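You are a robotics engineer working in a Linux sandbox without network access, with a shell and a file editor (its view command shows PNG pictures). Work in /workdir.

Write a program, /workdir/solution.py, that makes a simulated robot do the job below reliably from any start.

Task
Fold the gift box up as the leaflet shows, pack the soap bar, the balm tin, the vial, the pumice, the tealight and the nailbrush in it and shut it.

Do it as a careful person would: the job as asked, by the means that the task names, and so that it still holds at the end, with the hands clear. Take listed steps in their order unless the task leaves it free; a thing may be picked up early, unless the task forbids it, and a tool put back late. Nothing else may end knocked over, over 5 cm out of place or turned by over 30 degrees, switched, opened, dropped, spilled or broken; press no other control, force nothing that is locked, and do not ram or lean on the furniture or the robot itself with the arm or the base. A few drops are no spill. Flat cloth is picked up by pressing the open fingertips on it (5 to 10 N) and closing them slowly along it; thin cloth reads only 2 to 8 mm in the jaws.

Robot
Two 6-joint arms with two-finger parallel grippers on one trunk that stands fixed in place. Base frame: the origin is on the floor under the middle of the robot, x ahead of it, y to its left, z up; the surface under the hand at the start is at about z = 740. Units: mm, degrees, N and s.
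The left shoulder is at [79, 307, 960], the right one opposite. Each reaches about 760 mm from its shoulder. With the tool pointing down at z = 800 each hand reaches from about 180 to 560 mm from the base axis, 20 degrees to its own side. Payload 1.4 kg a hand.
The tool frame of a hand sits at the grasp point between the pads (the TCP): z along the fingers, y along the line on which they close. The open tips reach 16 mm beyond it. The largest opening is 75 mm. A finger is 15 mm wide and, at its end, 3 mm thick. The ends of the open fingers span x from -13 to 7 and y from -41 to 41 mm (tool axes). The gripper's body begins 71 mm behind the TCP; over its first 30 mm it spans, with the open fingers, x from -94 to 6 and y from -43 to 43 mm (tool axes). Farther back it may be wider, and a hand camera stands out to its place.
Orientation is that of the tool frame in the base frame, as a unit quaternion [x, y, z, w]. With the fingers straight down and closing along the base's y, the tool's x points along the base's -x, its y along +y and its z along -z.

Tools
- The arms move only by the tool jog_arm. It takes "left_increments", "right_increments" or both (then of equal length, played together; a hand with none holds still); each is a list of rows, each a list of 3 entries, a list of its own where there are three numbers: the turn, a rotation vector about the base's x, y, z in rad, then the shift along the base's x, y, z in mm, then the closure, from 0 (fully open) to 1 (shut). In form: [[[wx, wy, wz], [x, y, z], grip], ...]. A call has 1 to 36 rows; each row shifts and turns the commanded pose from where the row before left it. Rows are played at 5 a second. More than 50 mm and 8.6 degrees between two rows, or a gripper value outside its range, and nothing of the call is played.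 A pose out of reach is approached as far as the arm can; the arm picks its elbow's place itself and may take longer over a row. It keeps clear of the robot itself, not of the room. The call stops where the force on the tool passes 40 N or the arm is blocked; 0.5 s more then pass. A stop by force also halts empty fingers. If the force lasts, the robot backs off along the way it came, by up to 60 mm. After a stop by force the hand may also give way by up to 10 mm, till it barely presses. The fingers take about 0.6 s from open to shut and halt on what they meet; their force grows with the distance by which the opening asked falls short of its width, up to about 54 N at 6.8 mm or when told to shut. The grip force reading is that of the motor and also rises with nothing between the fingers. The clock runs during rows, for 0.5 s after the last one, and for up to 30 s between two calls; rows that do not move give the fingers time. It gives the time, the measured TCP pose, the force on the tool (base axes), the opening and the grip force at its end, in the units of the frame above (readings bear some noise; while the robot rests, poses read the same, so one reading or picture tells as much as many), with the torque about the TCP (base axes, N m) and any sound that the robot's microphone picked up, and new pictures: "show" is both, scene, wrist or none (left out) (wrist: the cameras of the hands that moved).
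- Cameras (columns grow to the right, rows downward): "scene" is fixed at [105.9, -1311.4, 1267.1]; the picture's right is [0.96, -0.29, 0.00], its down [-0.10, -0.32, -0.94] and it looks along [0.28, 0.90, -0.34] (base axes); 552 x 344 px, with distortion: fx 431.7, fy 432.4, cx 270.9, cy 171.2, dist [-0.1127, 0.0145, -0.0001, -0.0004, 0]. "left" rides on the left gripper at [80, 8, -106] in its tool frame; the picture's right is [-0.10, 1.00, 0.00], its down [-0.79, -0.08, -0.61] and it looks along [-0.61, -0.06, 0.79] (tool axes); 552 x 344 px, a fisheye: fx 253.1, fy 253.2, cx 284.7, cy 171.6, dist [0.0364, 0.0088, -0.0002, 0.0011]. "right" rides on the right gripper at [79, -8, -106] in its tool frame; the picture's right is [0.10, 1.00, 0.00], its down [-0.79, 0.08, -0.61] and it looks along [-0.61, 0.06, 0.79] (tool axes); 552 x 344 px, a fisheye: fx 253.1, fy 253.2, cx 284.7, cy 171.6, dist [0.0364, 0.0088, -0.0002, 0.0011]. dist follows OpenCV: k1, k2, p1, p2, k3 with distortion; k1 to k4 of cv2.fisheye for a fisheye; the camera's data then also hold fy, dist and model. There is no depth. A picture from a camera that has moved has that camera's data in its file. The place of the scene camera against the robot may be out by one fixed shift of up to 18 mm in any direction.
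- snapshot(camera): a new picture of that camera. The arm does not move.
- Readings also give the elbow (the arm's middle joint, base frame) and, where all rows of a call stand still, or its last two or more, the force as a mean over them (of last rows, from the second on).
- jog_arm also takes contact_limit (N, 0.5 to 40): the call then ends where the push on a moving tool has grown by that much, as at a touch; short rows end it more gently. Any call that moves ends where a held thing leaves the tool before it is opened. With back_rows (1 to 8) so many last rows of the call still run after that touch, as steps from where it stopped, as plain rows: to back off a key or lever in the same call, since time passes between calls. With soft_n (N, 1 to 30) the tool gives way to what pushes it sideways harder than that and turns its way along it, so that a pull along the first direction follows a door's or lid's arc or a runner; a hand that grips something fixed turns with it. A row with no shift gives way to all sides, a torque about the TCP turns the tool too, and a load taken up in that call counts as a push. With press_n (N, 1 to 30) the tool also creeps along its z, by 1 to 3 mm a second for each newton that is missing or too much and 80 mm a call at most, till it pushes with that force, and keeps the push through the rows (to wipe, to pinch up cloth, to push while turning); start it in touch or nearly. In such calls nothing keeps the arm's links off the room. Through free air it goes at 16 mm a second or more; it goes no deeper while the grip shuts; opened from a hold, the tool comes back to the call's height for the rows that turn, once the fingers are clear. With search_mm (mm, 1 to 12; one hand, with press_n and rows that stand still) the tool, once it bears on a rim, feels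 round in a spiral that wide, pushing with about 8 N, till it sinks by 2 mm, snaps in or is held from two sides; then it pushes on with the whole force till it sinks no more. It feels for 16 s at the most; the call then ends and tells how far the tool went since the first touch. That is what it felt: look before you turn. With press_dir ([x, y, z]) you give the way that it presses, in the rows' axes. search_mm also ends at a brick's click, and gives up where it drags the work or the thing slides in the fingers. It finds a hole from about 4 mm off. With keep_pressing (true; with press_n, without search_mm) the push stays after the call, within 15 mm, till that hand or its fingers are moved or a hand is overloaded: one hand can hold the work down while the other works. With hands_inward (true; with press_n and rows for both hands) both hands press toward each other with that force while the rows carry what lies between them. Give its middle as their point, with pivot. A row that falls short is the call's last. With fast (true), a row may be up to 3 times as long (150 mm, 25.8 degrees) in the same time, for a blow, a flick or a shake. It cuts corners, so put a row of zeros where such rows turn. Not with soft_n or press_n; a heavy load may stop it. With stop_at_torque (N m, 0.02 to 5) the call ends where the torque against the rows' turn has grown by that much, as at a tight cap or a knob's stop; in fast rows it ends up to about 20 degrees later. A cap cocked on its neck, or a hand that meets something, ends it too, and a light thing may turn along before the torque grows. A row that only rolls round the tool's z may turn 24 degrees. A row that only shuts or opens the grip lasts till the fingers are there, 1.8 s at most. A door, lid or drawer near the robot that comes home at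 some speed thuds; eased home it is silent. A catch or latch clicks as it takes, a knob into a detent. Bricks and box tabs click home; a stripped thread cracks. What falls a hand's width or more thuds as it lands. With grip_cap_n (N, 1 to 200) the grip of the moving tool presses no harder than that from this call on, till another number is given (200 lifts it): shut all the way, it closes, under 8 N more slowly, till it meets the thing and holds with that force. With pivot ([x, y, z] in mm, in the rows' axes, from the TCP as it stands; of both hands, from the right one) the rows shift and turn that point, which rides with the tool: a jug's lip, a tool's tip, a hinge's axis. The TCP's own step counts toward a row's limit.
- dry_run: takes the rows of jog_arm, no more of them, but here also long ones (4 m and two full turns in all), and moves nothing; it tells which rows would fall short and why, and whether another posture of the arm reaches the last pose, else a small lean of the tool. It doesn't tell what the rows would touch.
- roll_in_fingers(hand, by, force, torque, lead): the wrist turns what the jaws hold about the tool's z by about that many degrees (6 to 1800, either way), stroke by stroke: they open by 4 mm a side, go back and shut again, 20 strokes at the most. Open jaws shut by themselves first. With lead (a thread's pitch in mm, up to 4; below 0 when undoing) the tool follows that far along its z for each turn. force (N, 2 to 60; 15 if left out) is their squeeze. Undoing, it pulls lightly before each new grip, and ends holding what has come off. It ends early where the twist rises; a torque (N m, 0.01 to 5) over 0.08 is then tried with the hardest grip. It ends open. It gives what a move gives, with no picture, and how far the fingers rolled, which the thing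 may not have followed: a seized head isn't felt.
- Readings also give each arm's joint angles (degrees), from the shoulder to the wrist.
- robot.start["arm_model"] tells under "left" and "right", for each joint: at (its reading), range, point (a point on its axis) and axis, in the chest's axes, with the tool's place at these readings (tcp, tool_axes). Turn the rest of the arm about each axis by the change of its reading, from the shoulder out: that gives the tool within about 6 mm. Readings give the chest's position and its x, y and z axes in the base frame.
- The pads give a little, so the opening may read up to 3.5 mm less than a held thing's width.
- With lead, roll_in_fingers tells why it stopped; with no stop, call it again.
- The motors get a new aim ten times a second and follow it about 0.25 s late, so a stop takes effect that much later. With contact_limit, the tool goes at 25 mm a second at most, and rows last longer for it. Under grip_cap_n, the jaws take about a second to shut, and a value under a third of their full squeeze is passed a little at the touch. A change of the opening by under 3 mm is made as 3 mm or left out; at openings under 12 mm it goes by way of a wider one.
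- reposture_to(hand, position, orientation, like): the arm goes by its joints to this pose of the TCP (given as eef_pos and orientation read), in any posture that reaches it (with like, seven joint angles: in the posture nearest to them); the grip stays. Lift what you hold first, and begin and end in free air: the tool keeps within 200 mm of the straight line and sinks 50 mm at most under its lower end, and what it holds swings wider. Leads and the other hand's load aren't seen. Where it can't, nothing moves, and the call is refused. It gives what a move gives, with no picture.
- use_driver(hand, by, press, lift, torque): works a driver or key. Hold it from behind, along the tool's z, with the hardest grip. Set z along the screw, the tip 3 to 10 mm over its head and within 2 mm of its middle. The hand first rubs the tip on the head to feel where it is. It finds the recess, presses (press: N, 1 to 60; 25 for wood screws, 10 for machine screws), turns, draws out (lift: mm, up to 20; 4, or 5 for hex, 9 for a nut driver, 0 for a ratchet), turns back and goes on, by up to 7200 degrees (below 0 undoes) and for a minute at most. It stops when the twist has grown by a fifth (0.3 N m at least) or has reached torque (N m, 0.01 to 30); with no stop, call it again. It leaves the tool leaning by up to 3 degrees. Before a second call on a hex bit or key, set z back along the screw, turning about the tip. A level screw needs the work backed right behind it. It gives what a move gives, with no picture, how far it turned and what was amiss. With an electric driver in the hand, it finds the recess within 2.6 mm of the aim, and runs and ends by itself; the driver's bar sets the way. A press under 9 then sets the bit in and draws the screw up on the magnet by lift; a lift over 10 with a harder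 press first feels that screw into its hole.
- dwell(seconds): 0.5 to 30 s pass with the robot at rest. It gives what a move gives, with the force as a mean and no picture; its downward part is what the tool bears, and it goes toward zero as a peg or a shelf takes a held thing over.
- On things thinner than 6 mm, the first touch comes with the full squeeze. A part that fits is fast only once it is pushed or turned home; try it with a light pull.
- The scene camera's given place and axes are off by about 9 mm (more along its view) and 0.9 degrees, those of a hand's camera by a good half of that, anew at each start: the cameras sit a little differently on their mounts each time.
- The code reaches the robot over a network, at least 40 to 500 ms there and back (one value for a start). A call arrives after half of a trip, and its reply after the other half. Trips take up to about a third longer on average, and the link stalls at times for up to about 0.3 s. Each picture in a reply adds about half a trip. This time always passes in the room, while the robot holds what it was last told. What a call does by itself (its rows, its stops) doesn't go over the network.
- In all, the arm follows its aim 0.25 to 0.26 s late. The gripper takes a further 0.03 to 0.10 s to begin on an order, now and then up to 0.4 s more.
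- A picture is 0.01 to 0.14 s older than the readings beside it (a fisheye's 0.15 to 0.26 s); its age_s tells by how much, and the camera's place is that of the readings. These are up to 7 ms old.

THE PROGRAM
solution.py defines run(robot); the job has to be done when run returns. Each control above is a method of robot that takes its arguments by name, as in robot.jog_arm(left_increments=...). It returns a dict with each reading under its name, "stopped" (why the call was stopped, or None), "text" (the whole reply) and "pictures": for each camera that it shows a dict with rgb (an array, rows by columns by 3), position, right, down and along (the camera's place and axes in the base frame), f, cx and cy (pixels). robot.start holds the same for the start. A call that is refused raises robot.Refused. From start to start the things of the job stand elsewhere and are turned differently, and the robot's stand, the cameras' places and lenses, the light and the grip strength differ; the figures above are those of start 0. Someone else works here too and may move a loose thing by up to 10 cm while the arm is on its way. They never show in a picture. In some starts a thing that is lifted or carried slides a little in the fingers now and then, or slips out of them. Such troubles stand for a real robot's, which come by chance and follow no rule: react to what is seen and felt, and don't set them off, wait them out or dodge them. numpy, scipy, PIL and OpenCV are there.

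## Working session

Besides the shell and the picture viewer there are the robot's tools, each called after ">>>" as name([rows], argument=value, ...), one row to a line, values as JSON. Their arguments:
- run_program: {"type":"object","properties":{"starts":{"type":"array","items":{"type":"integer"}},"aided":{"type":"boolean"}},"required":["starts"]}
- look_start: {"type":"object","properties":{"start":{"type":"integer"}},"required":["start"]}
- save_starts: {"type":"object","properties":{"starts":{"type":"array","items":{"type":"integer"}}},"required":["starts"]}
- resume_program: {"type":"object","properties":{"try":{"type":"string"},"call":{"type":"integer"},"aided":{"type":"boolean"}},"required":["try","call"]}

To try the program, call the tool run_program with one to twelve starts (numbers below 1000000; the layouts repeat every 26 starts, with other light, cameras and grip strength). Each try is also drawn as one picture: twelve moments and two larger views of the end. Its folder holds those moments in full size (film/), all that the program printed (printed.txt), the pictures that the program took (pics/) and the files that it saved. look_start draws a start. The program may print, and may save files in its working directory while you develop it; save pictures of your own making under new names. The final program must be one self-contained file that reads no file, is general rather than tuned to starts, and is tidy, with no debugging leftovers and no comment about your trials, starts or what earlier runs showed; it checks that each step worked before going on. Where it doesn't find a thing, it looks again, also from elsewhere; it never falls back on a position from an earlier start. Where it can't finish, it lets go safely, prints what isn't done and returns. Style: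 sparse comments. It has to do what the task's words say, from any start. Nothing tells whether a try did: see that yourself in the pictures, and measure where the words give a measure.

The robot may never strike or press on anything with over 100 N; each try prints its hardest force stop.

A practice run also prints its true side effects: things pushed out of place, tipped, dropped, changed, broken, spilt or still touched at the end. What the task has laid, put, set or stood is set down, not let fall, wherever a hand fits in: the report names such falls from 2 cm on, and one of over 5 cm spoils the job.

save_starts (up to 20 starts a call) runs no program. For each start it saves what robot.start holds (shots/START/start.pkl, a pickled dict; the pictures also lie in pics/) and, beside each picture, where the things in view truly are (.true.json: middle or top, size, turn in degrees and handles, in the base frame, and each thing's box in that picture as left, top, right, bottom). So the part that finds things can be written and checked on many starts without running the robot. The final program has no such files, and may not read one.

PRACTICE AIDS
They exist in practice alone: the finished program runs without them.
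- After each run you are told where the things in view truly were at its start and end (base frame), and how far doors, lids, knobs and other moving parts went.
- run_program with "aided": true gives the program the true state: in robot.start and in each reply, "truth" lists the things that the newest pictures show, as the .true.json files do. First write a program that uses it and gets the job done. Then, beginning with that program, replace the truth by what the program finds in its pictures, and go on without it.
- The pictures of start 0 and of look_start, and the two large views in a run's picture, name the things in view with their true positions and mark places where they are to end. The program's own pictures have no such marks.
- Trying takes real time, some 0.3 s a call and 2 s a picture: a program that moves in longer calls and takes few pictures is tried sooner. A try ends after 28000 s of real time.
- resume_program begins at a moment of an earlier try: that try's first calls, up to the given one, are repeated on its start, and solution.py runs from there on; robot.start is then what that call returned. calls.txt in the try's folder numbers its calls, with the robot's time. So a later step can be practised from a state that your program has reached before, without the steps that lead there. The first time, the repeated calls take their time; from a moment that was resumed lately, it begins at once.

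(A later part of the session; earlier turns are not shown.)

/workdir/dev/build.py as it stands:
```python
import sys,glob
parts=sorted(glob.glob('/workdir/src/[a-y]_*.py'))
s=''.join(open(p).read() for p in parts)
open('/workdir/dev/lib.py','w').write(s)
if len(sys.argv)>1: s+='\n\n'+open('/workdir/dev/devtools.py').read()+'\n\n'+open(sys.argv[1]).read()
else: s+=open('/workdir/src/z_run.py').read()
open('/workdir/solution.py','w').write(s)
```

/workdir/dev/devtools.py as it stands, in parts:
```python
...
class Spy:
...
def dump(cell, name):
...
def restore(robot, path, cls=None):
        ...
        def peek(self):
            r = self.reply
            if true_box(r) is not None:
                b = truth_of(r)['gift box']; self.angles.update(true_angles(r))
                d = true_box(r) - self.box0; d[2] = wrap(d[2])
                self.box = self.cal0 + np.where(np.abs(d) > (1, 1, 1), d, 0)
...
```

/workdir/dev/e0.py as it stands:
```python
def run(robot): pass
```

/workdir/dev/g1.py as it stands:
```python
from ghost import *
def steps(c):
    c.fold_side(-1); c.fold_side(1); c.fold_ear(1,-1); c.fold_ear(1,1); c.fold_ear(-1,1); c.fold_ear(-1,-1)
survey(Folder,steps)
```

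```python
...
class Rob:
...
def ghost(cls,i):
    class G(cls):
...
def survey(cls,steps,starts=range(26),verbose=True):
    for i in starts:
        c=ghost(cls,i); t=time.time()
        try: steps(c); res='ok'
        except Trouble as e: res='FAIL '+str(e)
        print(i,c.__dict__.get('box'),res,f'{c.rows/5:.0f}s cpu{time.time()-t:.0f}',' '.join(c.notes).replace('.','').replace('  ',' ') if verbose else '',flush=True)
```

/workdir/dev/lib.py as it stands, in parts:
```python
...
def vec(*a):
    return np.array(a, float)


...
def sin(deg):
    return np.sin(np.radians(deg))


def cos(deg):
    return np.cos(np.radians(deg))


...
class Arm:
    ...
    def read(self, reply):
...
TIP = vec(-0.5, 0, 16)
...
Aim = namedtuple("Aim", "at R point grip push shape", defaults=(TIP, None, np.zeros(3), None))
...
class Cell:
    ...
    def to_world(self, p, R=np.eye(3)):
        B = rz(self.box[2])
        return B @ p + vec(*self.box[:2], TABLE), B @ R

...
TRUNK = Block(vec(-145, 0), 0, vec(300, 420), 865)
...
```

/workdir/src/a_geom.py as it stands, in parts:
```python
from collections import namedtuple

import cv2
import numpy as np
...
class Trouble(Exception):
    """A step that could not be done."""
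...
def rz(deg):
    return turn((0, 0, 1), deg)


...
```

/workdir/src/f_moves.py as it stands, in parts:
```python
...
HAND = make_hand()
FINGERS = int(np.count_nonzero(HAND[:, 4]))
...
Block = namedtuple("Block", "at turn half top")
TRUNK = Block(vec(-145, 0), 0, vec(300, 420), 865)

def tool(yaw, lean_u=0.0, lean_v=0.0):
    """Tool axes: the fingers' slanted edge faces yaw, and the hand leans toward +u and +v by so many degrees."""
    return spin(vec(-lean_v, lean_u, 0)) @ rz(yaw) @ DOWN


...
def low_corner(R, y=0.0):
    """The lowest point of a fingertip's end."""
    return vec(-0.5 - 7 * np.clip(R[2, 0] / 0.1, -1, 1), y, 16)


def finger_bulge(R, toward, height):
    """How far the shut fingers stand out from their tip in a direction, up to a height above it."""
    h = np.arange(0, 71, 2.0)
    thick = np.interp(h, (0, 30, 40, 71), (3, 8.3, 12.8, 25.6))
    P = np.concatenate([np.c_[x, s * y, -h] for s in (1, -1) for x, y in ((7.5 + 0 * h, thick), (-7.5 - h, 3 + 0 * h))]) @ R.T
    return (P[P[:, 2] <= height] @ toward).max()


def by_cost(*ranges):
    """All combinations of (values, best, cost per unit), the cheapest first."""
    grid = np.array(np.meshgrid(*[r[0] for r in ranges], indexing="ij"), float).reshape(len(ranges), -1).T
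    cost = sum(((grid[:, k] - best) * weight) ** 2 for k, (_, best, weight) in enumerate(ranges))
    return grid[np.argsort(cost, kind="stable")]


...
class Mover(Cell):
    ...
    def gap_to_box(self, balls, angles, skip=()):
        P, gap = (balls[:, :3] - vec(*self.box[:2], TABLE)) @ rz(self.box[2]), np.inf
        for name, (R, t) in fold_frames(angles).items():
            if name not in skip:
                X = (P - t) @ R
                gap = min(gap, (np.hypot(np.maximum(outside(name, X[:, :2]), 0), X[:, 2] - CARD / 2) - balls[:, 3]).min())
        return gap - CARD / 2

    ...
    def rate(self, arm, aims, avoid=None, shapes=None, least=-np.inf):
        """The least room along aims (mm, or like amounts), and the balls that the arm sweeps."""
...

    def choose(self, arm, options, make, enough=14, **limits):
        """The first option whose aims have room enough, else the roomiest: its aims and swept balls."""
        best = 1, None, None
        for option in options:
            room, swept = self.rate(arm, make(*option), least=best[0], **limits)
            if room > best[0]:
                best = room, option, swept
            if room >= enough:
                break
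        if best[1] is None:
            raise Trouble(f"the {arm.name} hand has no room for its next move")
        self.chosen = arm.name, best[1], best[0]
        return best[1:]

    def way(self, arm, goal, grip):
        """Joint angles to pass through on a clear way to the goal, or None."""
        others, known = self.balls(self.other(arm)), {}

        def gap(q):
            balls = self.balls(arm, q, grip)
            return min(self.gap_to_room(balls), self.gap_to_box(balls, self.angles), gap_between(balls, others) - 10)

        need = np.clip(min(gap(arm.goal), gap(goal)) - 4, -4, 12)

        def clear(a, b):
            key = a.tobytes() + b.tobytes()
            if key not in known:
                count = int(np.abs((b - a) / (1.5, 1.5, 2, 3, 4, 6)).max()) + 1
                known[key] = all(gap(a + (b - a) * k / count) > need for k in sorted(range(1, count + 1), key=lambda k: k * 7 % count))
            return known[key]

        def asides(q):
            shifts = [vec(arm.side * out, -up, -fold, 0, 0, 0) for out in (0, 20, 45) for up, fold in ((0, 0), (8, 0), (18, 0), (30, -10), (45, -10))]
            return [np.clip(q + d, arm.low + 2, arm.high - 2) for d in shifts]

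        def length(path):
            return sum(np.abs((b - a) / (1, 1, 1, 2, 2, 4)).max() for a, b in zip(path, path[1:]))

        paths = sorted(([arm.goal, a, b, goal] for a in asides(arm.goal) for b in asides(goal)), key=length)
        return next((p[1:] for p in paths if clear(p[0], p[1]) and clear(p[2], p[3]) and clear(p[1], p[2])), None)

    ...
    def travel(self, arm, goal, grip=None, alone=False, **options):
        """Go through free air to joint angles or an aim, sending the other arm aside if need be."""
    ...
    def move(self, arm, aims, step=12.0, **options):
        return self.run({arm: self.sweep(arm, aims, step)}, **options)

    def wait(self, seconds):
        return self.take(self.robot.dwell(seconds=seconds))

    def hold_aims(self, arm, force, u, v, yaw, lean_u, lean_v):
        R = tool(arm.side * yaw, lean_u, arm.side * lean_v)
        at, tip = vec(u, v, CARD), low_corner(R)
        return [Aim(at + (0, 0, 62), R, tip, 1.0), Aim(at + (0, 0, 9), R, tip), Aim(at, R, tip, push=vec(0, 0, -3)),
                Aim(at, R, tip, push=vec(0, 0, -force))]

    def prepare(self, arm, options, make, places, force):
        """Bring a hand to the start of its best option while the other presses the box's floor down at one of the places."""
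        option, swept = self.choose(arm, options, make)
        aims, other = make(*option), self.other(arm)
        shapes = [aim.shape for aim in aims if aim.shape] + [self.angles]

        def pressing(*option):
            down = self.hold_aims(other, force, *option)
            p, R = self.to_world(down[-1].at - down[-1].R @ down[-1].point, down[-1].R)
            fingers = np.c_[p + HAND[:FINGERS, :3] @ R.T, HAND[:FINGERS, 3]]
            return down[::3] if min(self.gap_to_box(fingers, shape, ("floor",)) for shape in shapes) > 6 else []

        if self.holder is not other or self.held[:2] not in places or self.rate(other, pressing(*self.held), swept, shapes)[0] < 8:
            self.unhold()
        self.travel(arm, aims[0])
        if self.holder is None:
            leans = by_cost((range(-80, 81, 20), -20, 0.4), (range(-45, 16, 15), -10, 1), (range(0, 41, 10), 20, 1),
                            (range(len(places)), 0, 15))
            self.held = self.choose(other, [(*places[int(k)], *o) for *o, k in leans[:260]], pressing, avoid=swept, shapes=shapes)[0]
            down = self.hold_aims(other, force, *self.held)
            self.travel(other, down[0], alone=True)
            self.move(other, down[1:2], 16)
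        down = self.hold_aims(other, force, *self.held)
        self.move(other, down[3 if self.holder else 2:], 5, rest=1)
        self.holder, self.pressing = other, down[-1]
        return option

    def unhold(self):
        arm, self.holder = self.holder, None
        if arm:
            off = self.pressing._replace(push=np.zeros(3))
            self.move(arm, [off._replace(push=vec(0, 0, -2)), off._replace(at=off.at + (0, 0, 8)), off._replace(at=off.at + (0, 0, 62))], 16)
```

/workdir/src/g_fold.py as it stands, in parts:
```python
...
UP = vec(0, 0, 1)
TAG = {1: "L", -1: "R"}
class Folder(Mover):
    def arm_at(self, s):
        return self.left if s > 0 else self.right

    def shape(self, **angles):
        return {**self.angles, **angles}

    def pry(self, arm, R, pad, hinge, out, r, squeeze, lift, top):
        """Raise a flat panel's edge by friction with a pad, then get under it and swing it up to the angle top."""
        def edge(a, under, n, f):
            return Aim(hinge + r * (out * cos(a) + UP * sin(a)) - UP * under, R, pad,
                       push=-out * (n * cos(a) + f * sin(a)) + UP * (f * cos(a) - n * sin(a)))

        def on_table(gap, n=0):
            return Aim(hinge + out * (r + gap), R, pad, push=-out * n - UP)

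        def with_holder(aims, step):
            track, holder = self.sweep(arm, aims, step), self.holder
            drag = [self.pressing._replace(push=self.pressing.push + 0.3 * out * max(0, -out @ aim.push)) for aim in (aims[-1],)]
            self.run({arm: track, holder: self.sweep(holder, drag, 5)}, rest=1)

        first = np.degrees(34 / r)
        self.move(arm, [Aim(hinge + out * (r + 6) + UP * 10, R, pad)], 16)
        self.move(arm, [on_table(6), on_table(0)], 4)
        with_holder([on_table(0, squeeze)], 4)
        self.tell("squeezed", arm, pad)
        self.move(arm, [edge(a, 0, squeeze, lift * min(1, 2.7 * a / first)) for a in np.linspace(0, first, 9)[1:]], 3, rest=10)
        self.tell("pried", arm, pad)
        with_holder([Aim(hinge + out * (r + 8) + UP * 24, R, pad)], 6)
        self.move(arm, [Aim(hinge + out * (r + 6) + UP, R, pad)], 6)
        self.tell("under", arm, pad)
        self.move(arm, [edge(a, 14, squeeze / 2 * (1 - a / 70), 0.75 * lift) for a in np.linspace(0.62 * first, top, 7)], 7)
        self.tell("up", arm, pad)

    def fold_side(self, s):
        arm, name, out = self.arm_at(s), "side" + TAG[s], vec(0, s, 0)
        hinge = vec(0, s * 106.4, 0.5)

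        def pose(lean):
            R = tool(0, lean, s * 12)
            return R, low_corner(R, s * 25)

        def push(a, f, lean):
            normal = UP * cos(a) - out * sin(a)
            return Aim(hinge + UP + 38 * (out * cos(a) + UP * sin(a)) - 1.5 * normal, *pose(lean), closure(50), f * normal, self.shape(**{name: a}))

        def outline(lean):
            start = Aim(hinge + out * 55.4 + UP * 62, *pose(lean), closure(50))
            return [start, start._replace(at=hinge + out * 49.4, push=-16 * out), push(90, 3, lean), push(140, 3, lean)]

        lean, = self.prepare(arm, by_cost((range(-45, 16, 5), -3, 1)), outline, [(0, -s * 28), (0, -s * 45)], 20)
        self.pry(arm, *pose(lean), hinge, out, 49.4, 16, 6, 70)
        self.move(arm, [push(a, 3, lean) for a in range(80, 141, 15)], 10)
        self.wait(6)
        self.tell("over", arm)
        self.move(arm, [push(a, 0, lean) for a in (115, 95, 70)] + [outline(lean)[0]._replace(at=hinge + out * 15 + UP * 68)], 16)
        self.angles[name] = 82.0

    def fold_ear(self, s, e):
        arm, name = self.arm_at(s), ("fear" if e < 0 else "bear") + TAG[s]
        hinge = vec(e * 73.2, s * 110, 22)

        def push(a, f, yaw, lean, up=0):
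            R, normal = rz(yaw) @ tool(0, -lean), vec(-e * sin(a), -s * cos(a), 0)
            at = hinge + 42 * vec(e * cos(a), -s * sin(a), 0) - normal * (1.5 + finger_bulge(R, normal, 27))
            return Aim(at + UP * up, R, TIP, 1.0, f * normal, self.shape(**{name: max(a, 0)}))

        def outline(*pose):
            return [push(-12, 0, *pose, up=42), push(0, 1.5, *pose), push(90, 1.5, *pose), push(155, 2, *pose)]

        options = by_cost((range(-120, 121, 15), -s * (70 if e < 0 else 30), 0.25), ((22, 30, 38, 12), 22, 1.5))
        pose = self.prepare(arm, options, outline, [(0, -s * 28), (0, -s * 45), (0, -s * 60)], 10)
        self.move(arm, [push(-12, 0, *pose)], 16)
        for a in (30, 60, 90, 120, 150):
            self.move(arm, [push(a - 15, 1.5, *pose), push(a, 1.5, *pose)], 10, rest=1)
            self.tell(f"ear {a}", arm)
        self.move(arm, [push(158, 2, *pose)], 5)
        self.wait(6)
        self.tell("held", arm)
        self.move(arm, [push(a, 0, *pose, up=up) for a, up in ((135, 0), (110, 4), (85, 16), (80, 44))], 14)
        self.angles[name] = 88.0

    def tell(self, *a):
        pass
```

View /workdir/runs/017_start1/film.png

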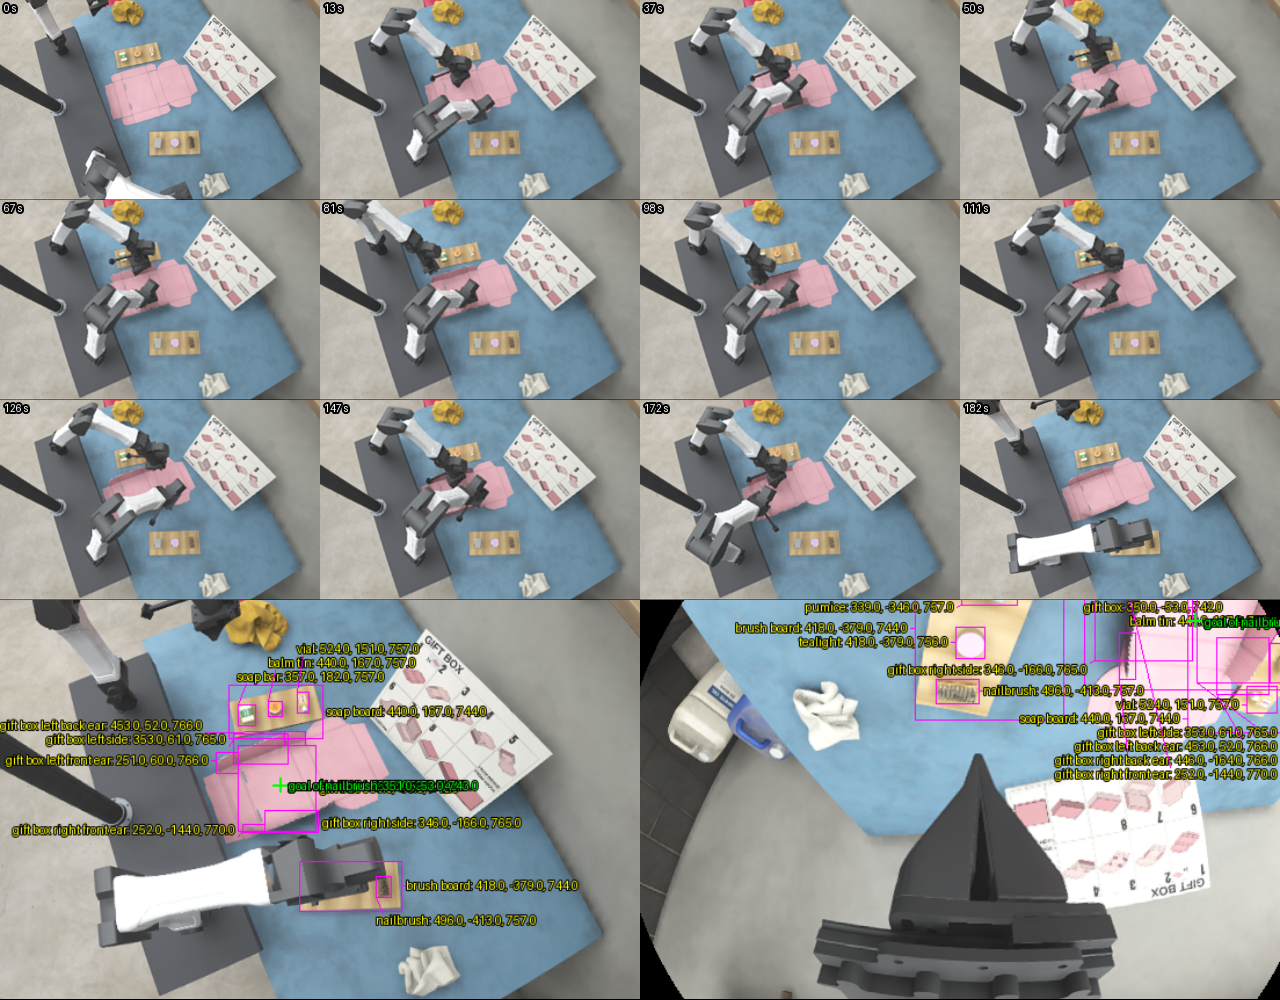

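```bash
cd /workdir; python - <<'E'
p='/workdir/src/g_fold.py'; s=open(p).read()
a=s.index("    def fold_ear"); b=s.index("    def tell")
s=s[:a]+'''    def fold_ear(self, s, e):
        """Push low with the fingers leaning away, or the side tips inward and the ear's corner jams."""
        arm, name = self.arm_at(s), ("fear" if e < 0 else "bear") + TAG[s]
        hinge = vec(e * 73.2, s * 108.5, 8)

        def facing(a):
            return vec(-e * sin(a), -s * cos(a), 0)

        def lean(a, yaw):
            slope = (finger_bulge(tool(yaw), facing(a), 40) - finger_bulge(tool(yaw), facing(a), 0)) / 40
            return max(0, np.degrees(np.arctan(slope)) + np.interp(a, (25, 90), (12, -15)))

        def push(a, f, yaw, ahead, up=0):
            normal = facing(a)
            R = tool(yaw, *(vec(ahead, 0) - lean(max(a, 0), yaw) * normal[:2]))
            at = hinge + 44 * vec(e * cos(a), -s * sin(a), 0) - normal * (1.5 + finger_bulge(R, normal, 40))
            return Aim(at + UP * (up - (R @ (low_corner(R) - TIP))[2]), R, TIP, 1.0, f * normal, self.shape(**{name: max(a, 0)}))

        def outline(*pose):
            return [push(-14, 0, *pose, up=55), push(0, 1.5, *pose), push(45, 1.5, *pose), push(90, 1.5, *pose), push(155, 2, *pose)]

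        options = sorted(((yaw, ahead) for yaw in range(-180, 180, 15) for ahead in (0, -10, 10, -20, 20, -30)),
                         key=lambda o: max(lean(a, o[0]) for a in (0, 30, 60, 100, 150)) + 0.7 * abs(o[1]))
        pose = self.prepare(arm, options, outline, [(0, -s * 28), (0, -s * 45), (0, -s * 60)], 12)
        self.move(arm, [push(-14, 0, *pose)], 16)
        for a in (15, 30, 45, 60, 90, 120, 150):
            self.move(arm, [push(a - 10, 1.5, *pose), push(a, 1.5, *pose)], 10, rest=1)
            self.tell(f"ear {a}", arm)
        self.move(arm, [push(160, 2, *pose)], 5)
        self.wait(6)
        self.tell("held", arm)
        self.move(arm, [push(a, 0, *pose, up=up) for a, up in ((135, 0), (110, 6), (85, 25), (80, 58))], 14)
        self.angles[name] = 88.0

'''+s[b:]
s=s.replace("push=-out * n - UP)","push=-out * n - 3 * UP)").replace("3, rest=10)","4, rest=2)")
s=s.replace("[push(a, 3, lean) for a in range(80, 141, 15)]","[push(a, 3, lean) for a in range(80, 156, 15)]")
open(p,'w').write(s)
p='/workdir/src/f_moves.py'; s=open(p).read()
s=s.replace("vec(300, 420), 865)","vec(300, 420), 848)")
s=s.replace("P[P[:, 2] <= height]","P[P[:, 2] <= height + 4]")
open(p,'w').write(s)
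E
python dev/build.py dev/e0.py; cd dev; python g1.py | sed 's/l\[ 0 28[^]]*\][0-9]*//g; s/r\[ 0 -28[^]]*\][0-9]*//g' | cut -c1-200
```

```text
0 [ 391. -101.   -1.] FAIL the right hand has no room for its next move 103s cpu5 r[-5]34  l[-5]34  l[45 0]21 r[ 0 -45 -20  0 20]16 l[ 60 -10]30
1 [362. -56.  -7.] FAIL the right hand has no room for its next move 105s cpu5 r[-5]34  l[-5]26  l[60 0]18 r[ 0 -45 -20  0 20]21 l[60 0]16
2 [376. -50. -12.] FAIL the right hand has no room for its next move 102s cpu5 r[-5]34  l[-5]32  l[60 0]33 r[ 0 -45 -20  0 20]21 l[ 60 -10]33
3 [342.  39.  22.] FAIL the left hand cannot reach [-92.  55.   9.] of the box 88s cpu5 r[-5]34  l[-5]26  l[45 20]3 r[ 0 -45  0  0 30]2
4 [337.  56.  17.] FAIL the right hand has no room for its next move 104s cpu9 r[-5]34  l[-5]31  l[45 20]4 r[ 0 -45  0  0 30]2 l[60 0]30
5 [379. -36. -32.] ok 191s cpu14 r[-5]34  l[-5]34  l[90 0]25  l[ 60 -20]27 r[ 0 -60 20  0 20]2 r[-45  0]30 l[ 0 45 20 -15 20]15 r[-30 20]12 l[ 0 60  0 -15 20]9
6 [379.   0. -10.] FAIL the left hand has no room for its next move 138s cpu8 r[-5]34  l[-5]34  l[60 0]33 r[ 0 -45 -20  0 20]21 l[75 0]15  r[-60  0]25
7 [330.  44. -22.] FAIL the right hand has no room for its next move 106s cpu6 r[0]19  l[-5]26  l[90 0]21  l[60 0]33
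8 [ 401. -133.   16.] FAIL the left hand cannot reach [94. 66. 33.] of the box 128s cpu3 r[-5]29  l[-5]34  l[-165  20]19 l[45 0]15 r[ 0 -45 20 -15 20]15
9 [ 317. -169.   -9.] FAIL the left hand has no room for its next move 69s cpu2 r[-5]30  l[-5]34 
10 [361. -64.  -2.] FAIL the right hand has no room for its next move 102s cpu9 r[-5]34  l[-5]26  l[60 20]14 r[ 0 -45 -20  0 30]9 l[60 0]24
11 [430. -66. -15.] FAIL the left hand has no room for its next move 132s cpu8 r[-5]34  l[-5]34  l[30 0]29 r[ 0 -45  0  0 20]17 l[ 60 -30]18 r[ 0 -60  0  0 20]11 r[-60  0]33
12 [364. -45.  11.] FAIL the right hand has no room for its next move 103s cpu5 r[-5]34  l[-5]28  l[45 20]16 r[ 0 -45  0  0 30]2 l[60 0]28
13 [460.  27.  29.] FAIL the right hand has no room for its next move 108s cpu3 r[-15]34  l[-5]34  l[-165  0]31 l[60 0]18
14 [428. -20.   5.] FAIL the right hand has no room for its next move 104s cpu3 r[-5]34  l[-5]34  l[30 0]34 r[ 0 -45  0  0 20]17 l[ 60 -10]33
15 [404. -22.   3.] FAIL the right hand has no room for its next move 103s cpu3 r[-5]34  l[-5]34  l[45 0]31 r[ 0 -45 -20  0 20]16 l[60 0]16
16 [340. -57.  -4.] FAIL the right hand has no room for its next move 106s cpu4 r[-5]34  l[-5]34  l[60 20]22 r[ 0 -45 -20  0 30]9 l[60 0]33
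17 [390.  77.   4.] FAIL the right hand has no room for its next move 100s cpu3 r[-5]34  l[-5]26  l[45 0]17 r[ 0 -45 -20  0 20]16 l[60 0]33
18 [ 337. -144.    2.] FAIL the left hand has no room for its next move 70s cpu1 r[-5]34  l[-5]34 
19 [340.  47.   3.] FAIL the right hand has no room for its next move 104s cpu4 r[-5]34  l[-5]34  l[60 10]18  l[60 0]33
20 [ 378. -129.    1.] FAIL the right hand has no room for its next move 105s cpu3 r[-5]34  l[-5]34  l[-150  20]22 l[ 60 -10]15
21 [390. -24.  14.] FAIL the right hand has no room for its next move 105s cpu4 r[-5]34  l[-5]34  l[45 10]18 r[ 0 -60 -40  0 30]15 l[60 0]29
22 [389. -46.  16.] FAIL the right hand has no room for its next move 107s cpu3 r[-5]34  l[-5]34  l[-150  20]15 l[60 0]19
23 [365.  58. -14.] FAIL the right hand has no room for its next move 105s cpu3 r[-5]34  l[-5]34  l[75 0]35 r[ 0 -45 -40  0 20]15 l[60 0]33
24 [ 333. -167.  -13.] FAIL the left hand has no room for its next move 142s cpu6 r[-5]34  l[-5]34  l[-135  20]6 r[ 0 -45 -20  0 20]18 l[ 60 -20]27 r[ 0 -60 20  0 20]2 r[-60  0]21
25 [362. -16.  17.] FAIL the right hand has no room for its next move 104s cpu5 r[-5]34  l[-5]34  l[45 20]9 r[ 0 -45  0  0 30]2 l[60 0]20
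```

```bash
cd /workdir; python - <<'E'
p='/workdir/src/g_fold.py'; s=open(p).read()
s=s.replace("np.interp(a, (25, 90), (12, -15))","np.interp(a, (35, 90), (4, -25))")
s=s.replace("key=lambda o: max(lean(a, o[0]) for a in (0, 30, 60, 100, 150)) + 0.7 * abs(o[1]))","key=lambda o: max(lean(a, o[0]) for a in (0, 30, 60, 100, 150)) + 0.7 * abs(o[1]) + 30 * max(0, s * sin(o[0])))")
open(p,'w').write(s)
p='/workdir/src/f_moves.py'; s=open(p).read()
a=s.index("    def choose("); b=s.index("    def way(")
s=s[:a]+'''    def fitting(self, arm, options, make, enough=14, **limits):
        """(room, option, swept balls): first those with room enough, in their order, then the tight ones."""
        tight = []
        for option in options:
            room, swept = self.rate(arm, make(*option), least=2, **limits)
            if room >= enough:
                yield room, option, swept
            elif room >= 2:
                tight.append((room, option, swept))
        yield from sorted(tight, key=lambda t: -t[0])

    def choose(self, arm, options, make, **limits):
        for _, option, _ in self.fitting(arm, options, make, **limits):
            return option
        raise Trouble(f"the {arm.name} hand has no room for its next move")

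'''+s[b:]
a=s.index("    def prepare("); b=s.index("    def unhold(")
s=s[:a]+'''    def prepare(self, arm, options, make, places, force):
        """Bring a hand to the start of its best option while the other presses the box's floor down at one of the places."""
        other, best = self.other(arm), (0, None, None)
        leans = by_cost((range(-80, 81, 20), -20, 0.4), (range(-45, 16, 15), -10, 1), (range(0, 41, 10), 20, 1),
                        (range(len(places)), 0, 15))
        holds = [(*places[int(k)], *o) for *o, k in leans[:200]]
        if self.holder is other and self.held[:2] in places:
            holds.insert(0, self.held)

        def pressing(*hold):
            down = self.hold_aims(other, force, *hold)
            p, R = self.to_world(down[-1].at - down[-1].R @ down[-1].point, down[-1].R)
            fingers = np.c_[p + HAND[:FINGERS, :3] @ R.T, HAND[:FINGERS, 3]]
            return down[::-3] if min(self.gap_to_box(fingers, shape, ("floor",)) for shape in shapes) > 6 else []

        for room, option, swept in islice(self.fitting(arm, options, make), 8):
            shapes = [aim.shape for aim in make(*option) if aim.shape] + [self.angles]
            free, hold, _ = next(self.fitting(other, holds, pressing, 10, avoid=swept, shapes=shapes), (0, None, None))
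            best = max(best, (min(room, free), option, hold), key=lambda b: b[0])
            if best[0] >= 10:
                break
        self.note(arm, best)
        room, option, hold = best
        if option is None:
            raise Trouble(f"the {arm.name} hand has no room for its next move")
        if self.holder is not other or hold is not self.held:
            self.unhold()
        self.travel(arm, make(*option)[0])
        down = self.hold_aims(other, force, *hold)
        if self.holder is None:
            self.travel(other, down[0], alone=True)
            self.move(other, down[1:2], 16)
        self.move(other, down[3 if self.holder else 2:], 5, rest=1)
        self.holder, self.held, self.pressing = other, hold, down[-1]
        return option

    def note(self, arm, best):
        pass

'''+s[b:]
open(p,'w').write(s)
p='/workdir/src/a_geom.py'; s=open(p).read()
s=s.replace("from collections import namedtuple\n","from collections import namedtuple\nfrom itertools import islice\n")
open(p,'w').write(s)
p='/workdir/dev/ghost.py'; s=open(p).read()
a=s.index("        def choose("); b=s.index("    c=G(")
s=s[:a]+'''        def note(self,arm,b):
            f=lambda o:','.join(f'{x:.0f}' for x in o) if o is not None else '-'
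            self.notes=self.notes+[f"{arm.name[0]}[{f(b[1])}]"+(f"h[{f(b[2])}]" if HOLDS else '')+f"{b[0]:.0f}"]
'''+s[b:]
s=s.replace("LAY=","HOLDS=False\nLAY=")
open(p,'w').write(s)
E
cat > dev/g1.py <<'E'
from ghost import *
def steps(c):
    c.fold_side(-1); c.fold_side(1); c.unhold()
    x=min(c.to_world(vec(-180,v,0))[0][0] for v in (0,))
    c.box[:2]+=rz(c.box[2])[:2,0]*np.clip(215-x,0,45)
    c.fold_ear(1,-1); c.fold_ear(1,1); c.fold_ear(-1,1); c.fold_ear(-1,-1)
survey(Folder,steps)
E
python dev/build.py dev/e0.py; cd dev; python g1.py | cut -c1-200
```

```text
0 [ 395. -101.   -1.] FAIL the left hand cannot reach [112.  71.  68.] of the box 130s cpu2 r[-5]17 l[-5]20 l[-150,0]15 l[-15,-20]15
1 [393. -60.  -7.] ok 184s cpu2 r[-5]17 l[-5]20 l[30,0]12 l[-15,-20]15 r[15,0]13 r[-45,0]16
2 [391. -53. -12.] ok 182s cpu2 r[-5]17 l[-5]20 l[30,0]12 l[-15,-20]15 r[15,0]13 r[-45,0]16
3 [379.  54.  22.] FAIL the right hand cannot reach [118. -98.   9.] of the box 136s cpu2 r[-5]17 l[-5]20 l[45,10]14 l[-15,0]14 r[-15,-20]13
4 [380.  69.  17.] ok 184s cpu2 r[-5]17 l[-5]20 l[45,0]14 l[-15,0]13 r[-15,-20]13 r[0,10]16
5 [379. -36. -32.] FAIL the left hand cannot reach [118. 106.   9.] of the box 111s cpu1 r[-5]17 l[-5]20 l[0,0]26 l[30,-20]14
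6 [392.  -2. -10.] ok 183s cpu2 r[-5]17 l[-5]20 l[30,0]12 l[-15,-20]15 r[15,0]13 r[-45,0]16
7 [372.  27. -22.] ok 182s cpu3 r[0]17 l[-5]20 l[0,10]20 l[-15,-20]15 r[15,0]13 r[-30,20]19
8 [ 401. -133.   16.] FAIL the left hand cannot reach [112.  71.  68.] of the box 134s cpu1 r[-5]17 l[-5]20 l[-165,20]11 l[-15,-20]15
9 [ 361. -176.   -9.] ok 186s cpu5 r[-5]17 l[-5]20 l[60,0]16 l[45,-30]13 r[15,0]13 r[-60,0]14
10 [395. -65.  -2.] ok 184s cpu2 r[-5]17 l[-5]20 l[-135,0]15 l[-15,-20]15 r[0,0]16 r[-45,0]16
11 [430. -66. -15.] ok 181s cpu6 r[-5]17 l[-5]20 l[0,0]26 l[45,-30]13 r[0,0]16 r[150,0]16
12 [391. -40.  11.] FAIL the right hand cannot reach [114. -89.   8.] of the box 136s cpu1 r[-5]17 l[-5]20 l[45,0]16 l[0,0]16 r[15,-10]15
13 [460.  27.  29.] FAIL the right hand has no room for its next move 132s cpu2 r[-15]17 l[-5]20 l[-165,0]18 l[-15,0]13 r[-]0
14 [428. -20.   5.] ok 186s cpu2 r[-5]17 l[-5]20 l[-150,0]16 l[-15,-20]15 r[15,-20]15 r[0,0]23
15 [404. -22.   3.] ok 182s cpu2 r[-5]17 l[-5]20 l[30,0]12 l[-15,-10]24 r[15,-10]23 r[-30,0]12
16 [385. -60.  -4.] ok 189s cpu2 r[-5]17 l[-5]20 l[-135,0]15 l[-15,-20]15 r[15,0]13 r[-45,0]16
17 [395.  77.   4.] ok 183s cpu2 r[-5]17 l[-5]20 l[45,0]16 l[-15,0]13 r[15,-20]15 r[135,0]15
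18 [ 382. -142.    2.] FAIL the left hand cannot reach [103.  67.  35.] of the box 126s cpu2 r[-5]17 l[-5]20 l[45,0]16 l[0,-20]17
19 [385.  49.   3.] ok 184s cpu3 r[-5]17 l[-5]20 l[45,0]16 l[-15,0]13 r[15,-20]15 r[135,0]15
20 [ 395. -129.    1.] FAIL the left hand cannot reach [107.  70.  68.] of the box 126s cpu2 r[-5]17 l[-5]20 l[-150,10]16 l[15,-20]13
21 [390. -24.  14.] ok 186s cpu2 r[-5]17 l[-5]20 l[-165,20]11 l[-15,0]13 r[15,-20]15 r[-30,0]12
22 [389. -46.  16.] ok 182s cpu2 r[-5]17 l[-5]20 l[-165,20]11 l[-15,0]13 r[15,-20]15 r[0,0]16
23 [389.  52. -14.] FAIL the left hand cannot reach [114.  91.   8.] of the box 111s cpu1 r[-5]17 l[-5]20 l[30,0]12 l[0,-10]26
24 [ 377. -177.  -13.] FAIL the left hand cannot reach [128.  74.  68.] of the box 133s cpu3 r[-5]17 l[-5]20 l[-135,0]14 l[45,-30]12
25 [386.  -9.  17.] ok 174s cpu2 r[-5]17 l[-5]20 l[30,10]14 l[-15,0]14 r[15,-20]15 r[0,0]15
```

```bash
cd /workdir; python - <<'E'
p='/workdir/src/g_fold.py'; s=open(p).read()
a=s.index("        def lean(a, yaw)"); b=s.index("        pose = self.prepare(arm, options")
s=s[:a]+'''        def axes(a, yaw, ahead, out):
            return tool(yaw, ahead, s * np.interp(a, (45, 135), (out, 0)))

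        def jams(*pose):
            return any(finger_bulge(axes(a, *pose), facing(a), 40) - finger_bulge(axes(a, *pose), facing(a), 0) > most
                       for a, most in ((5, 2), (30, 2), (50, 16), (90, 34), (150, 30)))

        def push(a, f, *pose, up=0):
            R, normal = axes(a, *pose), facing(a)
            at = hinge + 44 * vec(e * cos(a), -s * sin(a), 0) - normal * (1.5 + finger_bulge(R, normal, 40))
            return Aim(at + UP * (up - (R @ (low_corner(R) - TIP))[2]), R, TIP, 1.0, f * normal, self.shape(**{name: max(a, 0)}))

        def outline(*pose):
            return [] if jams(*pose) else [push(-14, 0, *pose, up=55), push(0, 1.5, *pose), push(45, 1.5, *pose),
                                           push(90, 1.5, *pose), push(130, 2, *pose), push(160, 2, *pose), push(80, 0, *pose, up=58)]

        options = by_cost((range(-180, 180, 15), 0, 0.02), (range(-40, 21, 10), 0, 0.7), (range(10, 41, 10), 10, 1))
'''+s[b:]
open(p,'w').write(s)
E
python dev/build.py dev/e0.py; cd dev; python g1.py | cut -c1-200; cd ..
cat > dev/e4.py <<'E'
def run(robot):
    c = restore(robot, '/workdir/runs/017_start1/sides.state', Folder); c.blocks['trunk'] = TRUNK
    c.note = lambda arm, b: print(arm.name, b)
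    for s, e in ((1, -1), (1, 1), (-1, 1), (-1, -1)):
        c.fold_ear(s, e); c.peek(); c.tell('done')
    del c.note; dump(c, 'ears')
E
python dev/build.py dev/e4.py
```

```text
0 [ 395. -101.   -1.] ok 189s cpu2 r[-5]17 l[-5]20 l[-150,0,20]18 l[45,-10,10]12 r[-30,0,10]10 r[-60,-20,10]16
1 [393. -60.  -7.] ok 181s cpu5 r[-5]17 l[-5]20 l[30,-10,10]18 l[45,-10,10]12 r[-30,0,10]10 r[135,0,30]10
2 [391. -53. -12.] ok 180s cpu3 r[-5]17 l[-5]20 l[30,-10,10]18 l[45,-10,10]12 r[-30,0,10]10 r[150,10,30]11
3 [379.  54.  22.] FAIL the left hand has no room for its next move 75s cpu1 r[-5]17 l[-5]20 l[-]0
4 [380.  69.  17.] FAIL the left hand has no room for its next move 72s cpu1 r[-5]17 l[-5]20 l[-]0
5 [379. -36. -32.] FAIL the right hand has no room for its next move 157s cpu6 r[-5]17 l[-5]20 l[30,-10,10]18 l[30,-20,20]14 r[-30,0,10]10 r[-]0
6 [392.  -2. -10.] ok 182s cpu6 r[-5]17 l[-5]20 l[30,-10,10]18 l[45,-10,10]12 r[-30,0,10]10 r[150,10,30]16
7 [372.  27. -22.] FAIL the right hand has no room for its next move 157s cpu6 r[0]17 l[-5]20 l[30,-10,10]18 l[45,-10,10]12 r[-30,0,10]10 r[-]0
8 [ 401. -133.   16.] ok 187s cpu6 r[-5]17 l[-5]20 l[-165,20,30]13 l[30,0,10]11 r[-45,-10,10]12 r[-30,-10,10]15
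9 [ 361. -176.   -9.] FAIL the right hand has no room for its next move 160s cpu4 r[-5]17 l[-5]20 l[-135,0,30]13 l[30,-20,20]14 r[-30,0,10]10 r[-]0
10 [395. -65.  -2.] ok 186s cpu5 r[-5]17 l[-5]20 l[-150,0,20]18 l[45,-10,10]12 r[-30,0,10]10 r[-60,-20,10]14
11 [430. -66. -15.] ok 178s cpu4 r[-5]17 l[-5]20 l[30,-10,10]18 l[45,-20,20]13 r[-30,0,10]10 r[-30,-10,10]23
12 [391. -40.  11.] ok 181s cpu2 r[-5]17 l[-5]20 l[-150,10,30]12 l[30,0,10]10 r[-45,0,10]13 r[-30,-10,10]20
13 [460.  27.  29.] FAIL the right hand has no room for its next move 130s cpu2 r[-15]17 l[-5]20 l[30,-10,10]18 l[30,0,10]10 r[-]0
14 [428. -20.   5.] ok 178s cpu4 r[-5]17 l[-5]20 l[30,-10,10]18 l[45,0,10]13 r[-45,-10,10]12 r[-30,-10,10]15
15 [404. -22.   3.] ok 183s cpu1 r[-5]17 l[-5]20 l[-150,0,20]18 l[30,0,10]11 r[-30,0,10]10 r[-30,-10,10]23
16 [385. -60.  -4.] ok 188s cpu2 r[-5]17 l[-5]20 l[-150,0,20]18 l[45,0,10]13 r[-30,0,10]10 r[135,0,30]10
17 [395.  77.   4.] ok 175s cpu4 r[-5]17 l[-5]20 l[75,-20,10]17 l[30,0,10]10 r[-45,-10,10]12 r[-30,-10,10]15
18 [ 382. -142.    2.] ok 190s cpu2 r[-5]17 l[-5]20 l[-165,10,20]18 l[45,-10,10]12 r[-30,0,10]10 r[-75,-20,10]17
19 [385.  49.   3.] ok 186s cpu3 r[-5]17 l[-5]20 l[-135,0,30]13 l[30,0,10]10 r[-30,0,10]10 r[150,0,20]19
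20 [ 395. -129.    1.] ok 189s cpu2 r[-5]17 l[-5]20 l[-150,0,20]18 l[45,-10,10]12 r[-30,0,10]10 r[-60,-20,10]16
21 [390. -24.  14.] ok 185s cpu5 r[-5]17 l[-5]20 l[-165,20,30]13 l[30,0,10]10 r[-45,-10,10]12 r[-30,-10,10]15
22 [389. -46.  16.] ok 186s cpu6 r[-5]17 l[-5]20 l[-165,20,30]11 l[30,0,10]10 r[-45,-10,10]12 r[-30,-10,10]15
23 [389.  52. -14.] ok 183s cpu7 r[-5]17 l[-5]20 l[30,-10,10]18 l[45,-10,10]12 r[-30,0,10]10 r[165,20,30]14
24 [ 377. -177.  -13.] FAIL the right hand has no room for its next move 164s cpu7 r[-5]17 l[-5]20 l[-150,0,20]18 l[45,-20,30]13 r[-30,0,10]11 r[-]0
25 [386.  -9.  17.] ok 184s cpu3 r[-5]17 l[-5]20 l[-165,20,30]6 l[30,0,10]10 r[-45,-10,10]12 r[-30,-10,10]15
```

>>> resume_program(try="017_start1", call=29, aided=true)

```text
start 1: the program crashed; ended at 161 s after 42 calls; force stops 0; side effects: gift box is still touched; picture: runs/018_start1/film.png
truly, at the start (base frame, mm): gift box middle [362.0, -56.0, 741.0], turned -97.0 degrees; soap bar middle [357.0, 182.0, 757.0], turned -96.0 degrees; gift box inside top [364.0, -56.0, 743.0], turned -97.0 degrees; balm tin middle [440.0, 167.0, 757.0], turned -110.0 degrees; vial middle [524.0, 151.0, 757.0], turned -103.0 degrees; pumice middle [339.0, -346.0, 757.0], turned 59.0 degrees; tealight middle [418.0, -379.0, 756.0], turned 67.0 degrees; nailbrush middle [496.0, -413.0, 757.0], turned 73.0 degrees; yellow t-shirt middle [492.0, 481.0, 773.0], its own corners (two of the hem, then the upper outer ends) [[507.0, 525.0, 741.0], [512.0, 470.0, 741.0], [511.0, 382.0, 741.0], [441.0, 526.0, 741.0]], the middle of its top edge [490.0, 451.0, 797.0], 19% lying open; muslin middle [504.0, -653.0, 754.0], its own corners [[494.0, -583.0, 741.0], [440.0, -628.0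, 741.0], [534.0, -691.0, 767.0], [579.0, -621.0, 741.0]], 22% lying open; brush board middle [418.0, -379.0, 744.0], turned 67.0 degrees; soap board middle [440.0, 167.0, 744.0], turned -100.0 degrees; gift box left front ear middle [276.0, 86.0, 741.0], turned to -0.0 degrees (shut 90.0, open 0.0); gift box left side middle [378.0, 74.0, 741.0], turned to 0.0 degrees (shut 90.0, open 0.0)
truly, at the end (base frame, mm): gift box middle [363.0, -55.0, 741.0], turned -97.0 degrees; soap bar middle [357.0, 182.0, 757.0], turned -96.0 degrees; gift box inside top [365.0, -55.0, 743.0], turned -97.0 degrees; balm tin middle [440.0, 167.0, 757.0], turned -110.0 degrees; vial middle [524.0, 151.0, 757.0], turned -103.0 degrees; pumice middle [339.0, -346.0, 757.0], turned 59.0 degrees; tealight middle [418.0, -379.0, 756.0], turned 67.0 degrees; nailbrush middle [496.0, -413.0, 757.0], turned 73.0 degrees; gift box right back ear middle [424.0, -152.0, 774.0], turned to 94.0 degrees (shut 90.0, open 0.0); gift box left side middle [377.0, 66.0, 761.0], turned to 51.4 degrees (shut 90.0, open 0.0); gift box left front ear middle [304.0, 51.0, 779.0], turned to 93.7 degrees (shut 90.0, open 0.0); gift box front wall middle [262.0, -43.0, 742.0], turned to 0.0 degrees (shut 90.0, open 0.0); gift box back wall middle [464.0, -67.0, 741.0], turned to 0.0 degrees (shut 90.0, open 0.0); gift box right side middle [350.0, -170.0, 764.0], turned to 68.8 degrees (shut 90.0, open 0.0); gift box wall top middle [235.0, -40.0, 742.0], turned to -0.0 degrees (shut 90.0, open 0.0); gift box left back ear middle [477.0, 55.0, 760.0], turned to -1.4 degrees (shut 90.0, open 0.0)
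truly, parts that move: gift box left front ear turns from 90 (shut) to 0 (open) degrees: -0 at the start, -0 to 158.9 on the way, 93.7 at the end; gift box left side turns from 90 (shut) to 0 (open) degrees: 0 at the start, 0 to 125.2 on the way, 51.4 at the end; gift box right side turns from 90 (shut) to 0 (open) degrees: 0 at the start, 0 to 132.1 on the way, 68.8 at the end; gift box right back ear turns from 90 (shut) to 0 (open) degrees: 0 at the start, 0 to 159.4 on the way, 94 at the end; gift box right front ear turns from 90 (shut) to 0 (open) degrees: -0 at the start, -0 to -0 on the way, 0 at the end; gift box back wall turns from 90 (shut) to 0 (open) degrees: -0 at the start, -0 to 0.1 on the way, 0 at the end; gift box front wall turns from 90 (shut) to 0 (open) degrees: -0 at the start, -0 to -0 on the way, 0 at the end; gift box wall top turns from 90 (shut) to 0 (open) degrees: -0 at the start, -0 to -0 on the way, -0 at the end
.1  3.2] lag[-10.3   7.9  -4.9] P[ 0.1 -0.2 -0. ] box[363. -55.  -7.] bearL=-1.4 sideR=76.9 sideL=51.4
ear 150 t122 l tip[34.3 83.6  3.6] lag[-8.8 10.9 -4.4] P[0.1 0.1 1.1] box[363. -55.  -7.] sideL=51.4 sideR=76.9 bearL=-1.4 fearL=93.7
held t130 l tip[27.  94.   3.8] lag[-9.8 14.1 -4.2] P[ 0.2 -0.2  0.2] box[363. -55.  -7.] sideL=51.4 sideR=76.9 bearL=-1.4 fearL=93.7
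done t132 box[363. -55.  -7.] sideR=76.9 bearL=-1.4 sideL=51.4
right (np.float64(10.482898035660952), array([-30.,   0.,  10.]), (0, 28, np.float64(0.0), np.float64(-15.0), np.float64(20.0)))
ear 15 t144 r tip[ 116.3 -103.2   10.8] lag[-1.6  2.6  2.2] P[-0.3  0.7 -0.4] box[363. -55.  -7.] bearR=15.6 sideL=51.4 fearL=93.7 sideR=87.4
ear 30 t145 r tip[112.9 -93.6  11. ] lag[-3.1  1.1  2.5] P[-0.3  1.4 -0.6] box[363. -55.  -7.] bearR=30.8 sideL=51.4 fearL=93.7 sideR=87.0
ear 45 t146 r tip[106.8 -83.    8.9] lag[-4.1  1.1  0.4] P[-0.5  0.9  0.4] box[363. -55.  -7.] bearR=48.6 sideL=51.4 fearL=93.7 sideR=86.6
ear 60 t147 r tip[ 97.9 -75.    6.9] lag[-5.1 -0.1 -1.5] P[-0.9  0.3  0.6] box[363. -55.  -7.] bearR=66.5 sideL=51.4 fearL=93.7 sideR=83.7
ear 90 t149 r tip[ 81.4 -68.6   5.4] lag[-7.  -4.1 -2.8] P[-0.7  0.3  0.4] box[363. -55.  -7.] bearR=99.7 sideL=51.4 sideR=85.5 fearL=93.7
ear 120 t150 r tip[ 59.1 -66.6   7.2] lag[-8.1 -5.4 -0.8] P[-0.4 -0.2 -0.2] box[363. -55.  -7.] bearR=124.4 sideR=80.5 sideL=51.4 fearL=93.7 bearL=-1.4
ear 150 t151 r tip[ 38.2 -80.8   5.1] lag[-4.9 -8.1 -2.9] P[-0.2 -0.4  0.4] box[363. -55.  -7.] bearR=147.4 sideR=73.9 sideL=51.4 fearL=93.7 bearL=-1.4
held t159 r tip[ 32.1 -88.2   4.9] lag[-4.6 -8.3 -3.1] P[-0.4 -0.7  0.5] box[363. -55.  -7.] bearR=159.4 sideR=68.9 sideL=51.4 fearL=93.7 bearL=-1.4
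done t161 box[363. -55.  -7.] bearR=94.0 sideL=51.4 fearL=93.7 sideR=68.8 bearL=-1.4
right (0, None, None)
Traceback (most recent call last):
  File "solution.py", line 1073, in run
    c.fold_ear(s, e); c.peek(); c.tell('done')
    ~~~~~~~~~~^^^^^^
  File "solution.py", line 954, in fold_ear
    pose = self.prepare(arm, options, outline, [(0, -s * 28), (0, -s * 45), (0, -s * 60)], 12)
  File "solution.py", line 843, in prepare
    raise Trouble(f"the {arm.name} hand has no room for its next move")
<run_path>.Trouble: the right hand has no room for its next move
```

```bash
cd /workdir; head -20 runs/018_start1/printed.txt | cut -c1-170
```

```text
left (np.float64(10.397164562083745), array([-135.,    0.,   30.]), (0, -28, np.float64(0.0), np.float64(-15.0), np.float64(20.0)))
ear 15 t87 l tip[-111.3   98.    14.7] lag[ 6.2 -5.7  4.2] P[ 0.3 -1.1 -1.3] box[363. -55.  -7.] fearL=22.8 sideR=76.9 sideL=82.3
ear 30 t88 l tip[-107.4   86.7   14.7] lag[ 6.6 -4.5  4.2] P[ 0.2 -0.9 -0.9] box[363. -55.  -7.] fearL=37.5 sideR=76.9 sideL=80.9
ear 45 t89 l tip[-102.5   79.4   13.1] lag[ 5.3 -1.4  2.7] P[ 0.5 -1.2 -0.6] box[363. -55.  -7.] fearL=50.0 sideR=76.9 sideL=80.6
ear 60 t90 l tip[-99.3  75.3  11. ] lag[2.7 1.  0.9] P[ 0.6 -0.5  0.3] box[363. -55.  -7.] fearL=58.6 sideR=76.9 sideL=86.0
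ear 90 t92 l tip[-85.1  67.2  10.4] lag[5.1 2.7 1.1] P[ 0.3 -0.1  0.8] box[363. -55.  -7.] fearL=89.8 sideR=76.9 sideL=88.3
ear 120 t93 l tip[-58.2  67.6   9.8] lag[5.3 4.2 1.4] P[0.4 0.3 0.2] box[363. -55.  -7.] fearL=118.1 sideL=78.5 sideR=76.9
ear 150 t95 l tip[-41.5  81.4   8.2] lag[-0.1  5.7  0.2] P[0.2 0.4 0.2] box[363. -55.  -7.] fearL=147.7 sideL=70.3 sideR=76.9
held t102 l tip[-36.1  88.3   7.7] lag[ 0.7  8.3 -0.3] P[0.2 0.5 0.1] box[363. -55.  -7.] fearL=158.9 sideL=66.6 sideR=76.9
done t105 box[363. -55.  -7.] fearL=93.7 sideR=76.9 sideL=66.5
left (np.float64(10.529224839149961), array([30.,  0., 10.]), (0, -28, np.float64(0.0), np.float64(-15.0), np.float64(20.0)))
ear 15 t114 l tip[113.9  99.5  11.2] lag[-4.1 -6.2  2.7] P[ 0.1 -0.1 -0.1] box[363. -55.  -7.] bearL=-1.4 sideR=76.9 sideL=51.4
ear 30 t116 l tip[110.6  90.9   9.6] lag[-5.4 -3.7  1.1] P[-0.2 -0.1 -0.1] box[363. -55.  -7.] bearL=-1.4 sideR=76.9 sideL=51.4
ear 45 t117 l tip[104.1  80.6   8.8] lag[-6.8 -3.5  0.2] P[ 0.4 -0.1  0. ] box[363. -55.  -7.] bearL=-1.4 sideR=76.9 sideL=51.4
ear 60 t118 l tip[92.4 73.   5.8] lag[-10.6  -1.9  -2.6] P[-0.  -0.1  0.4] box[363. -55.  -7.] bearL=-1.4 sideR=76.9 sideL=51.4
ear 90 t119 l tip[76.9 66.8  5. ] lag[-11.5   2.3  -3.2] P[ 0.3 -0.2 -0.4] box[363. -55.  -7.] bearL=-1.4 sideR=76.9 sideL=51.4
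ear 120 t121 l tip[56.8 69.1  3.2] lag[-10.3   7.9  -4.9] P[ 0.1 -0.2 -0. ] box[363. -55.  -7.] bearL=-1.4 sideR=76.9 sideL=51.4
ear 150 t122 l tip[34.3 83.6  3.6] lag[-8.8 10.9 -4.4] P[0.1 0.1 1.1] box[363. -55.  -7.] sideL=51.4 sideR=76.9 bearL=-1.4 fearL=93.7
held t130 l tip[27.  94.   3.8] lag[-9.8 14.1 -4.2] P[ 0.2 -0.2  0.2] box[363. -55.  -7.] sideL=51.4 sideR=76.9 bearL=-1.4 fearL=93.7
done t132 box[363. -55.  -7.] sideR=76.9 bearL=-1.4 sideL=51.4
```

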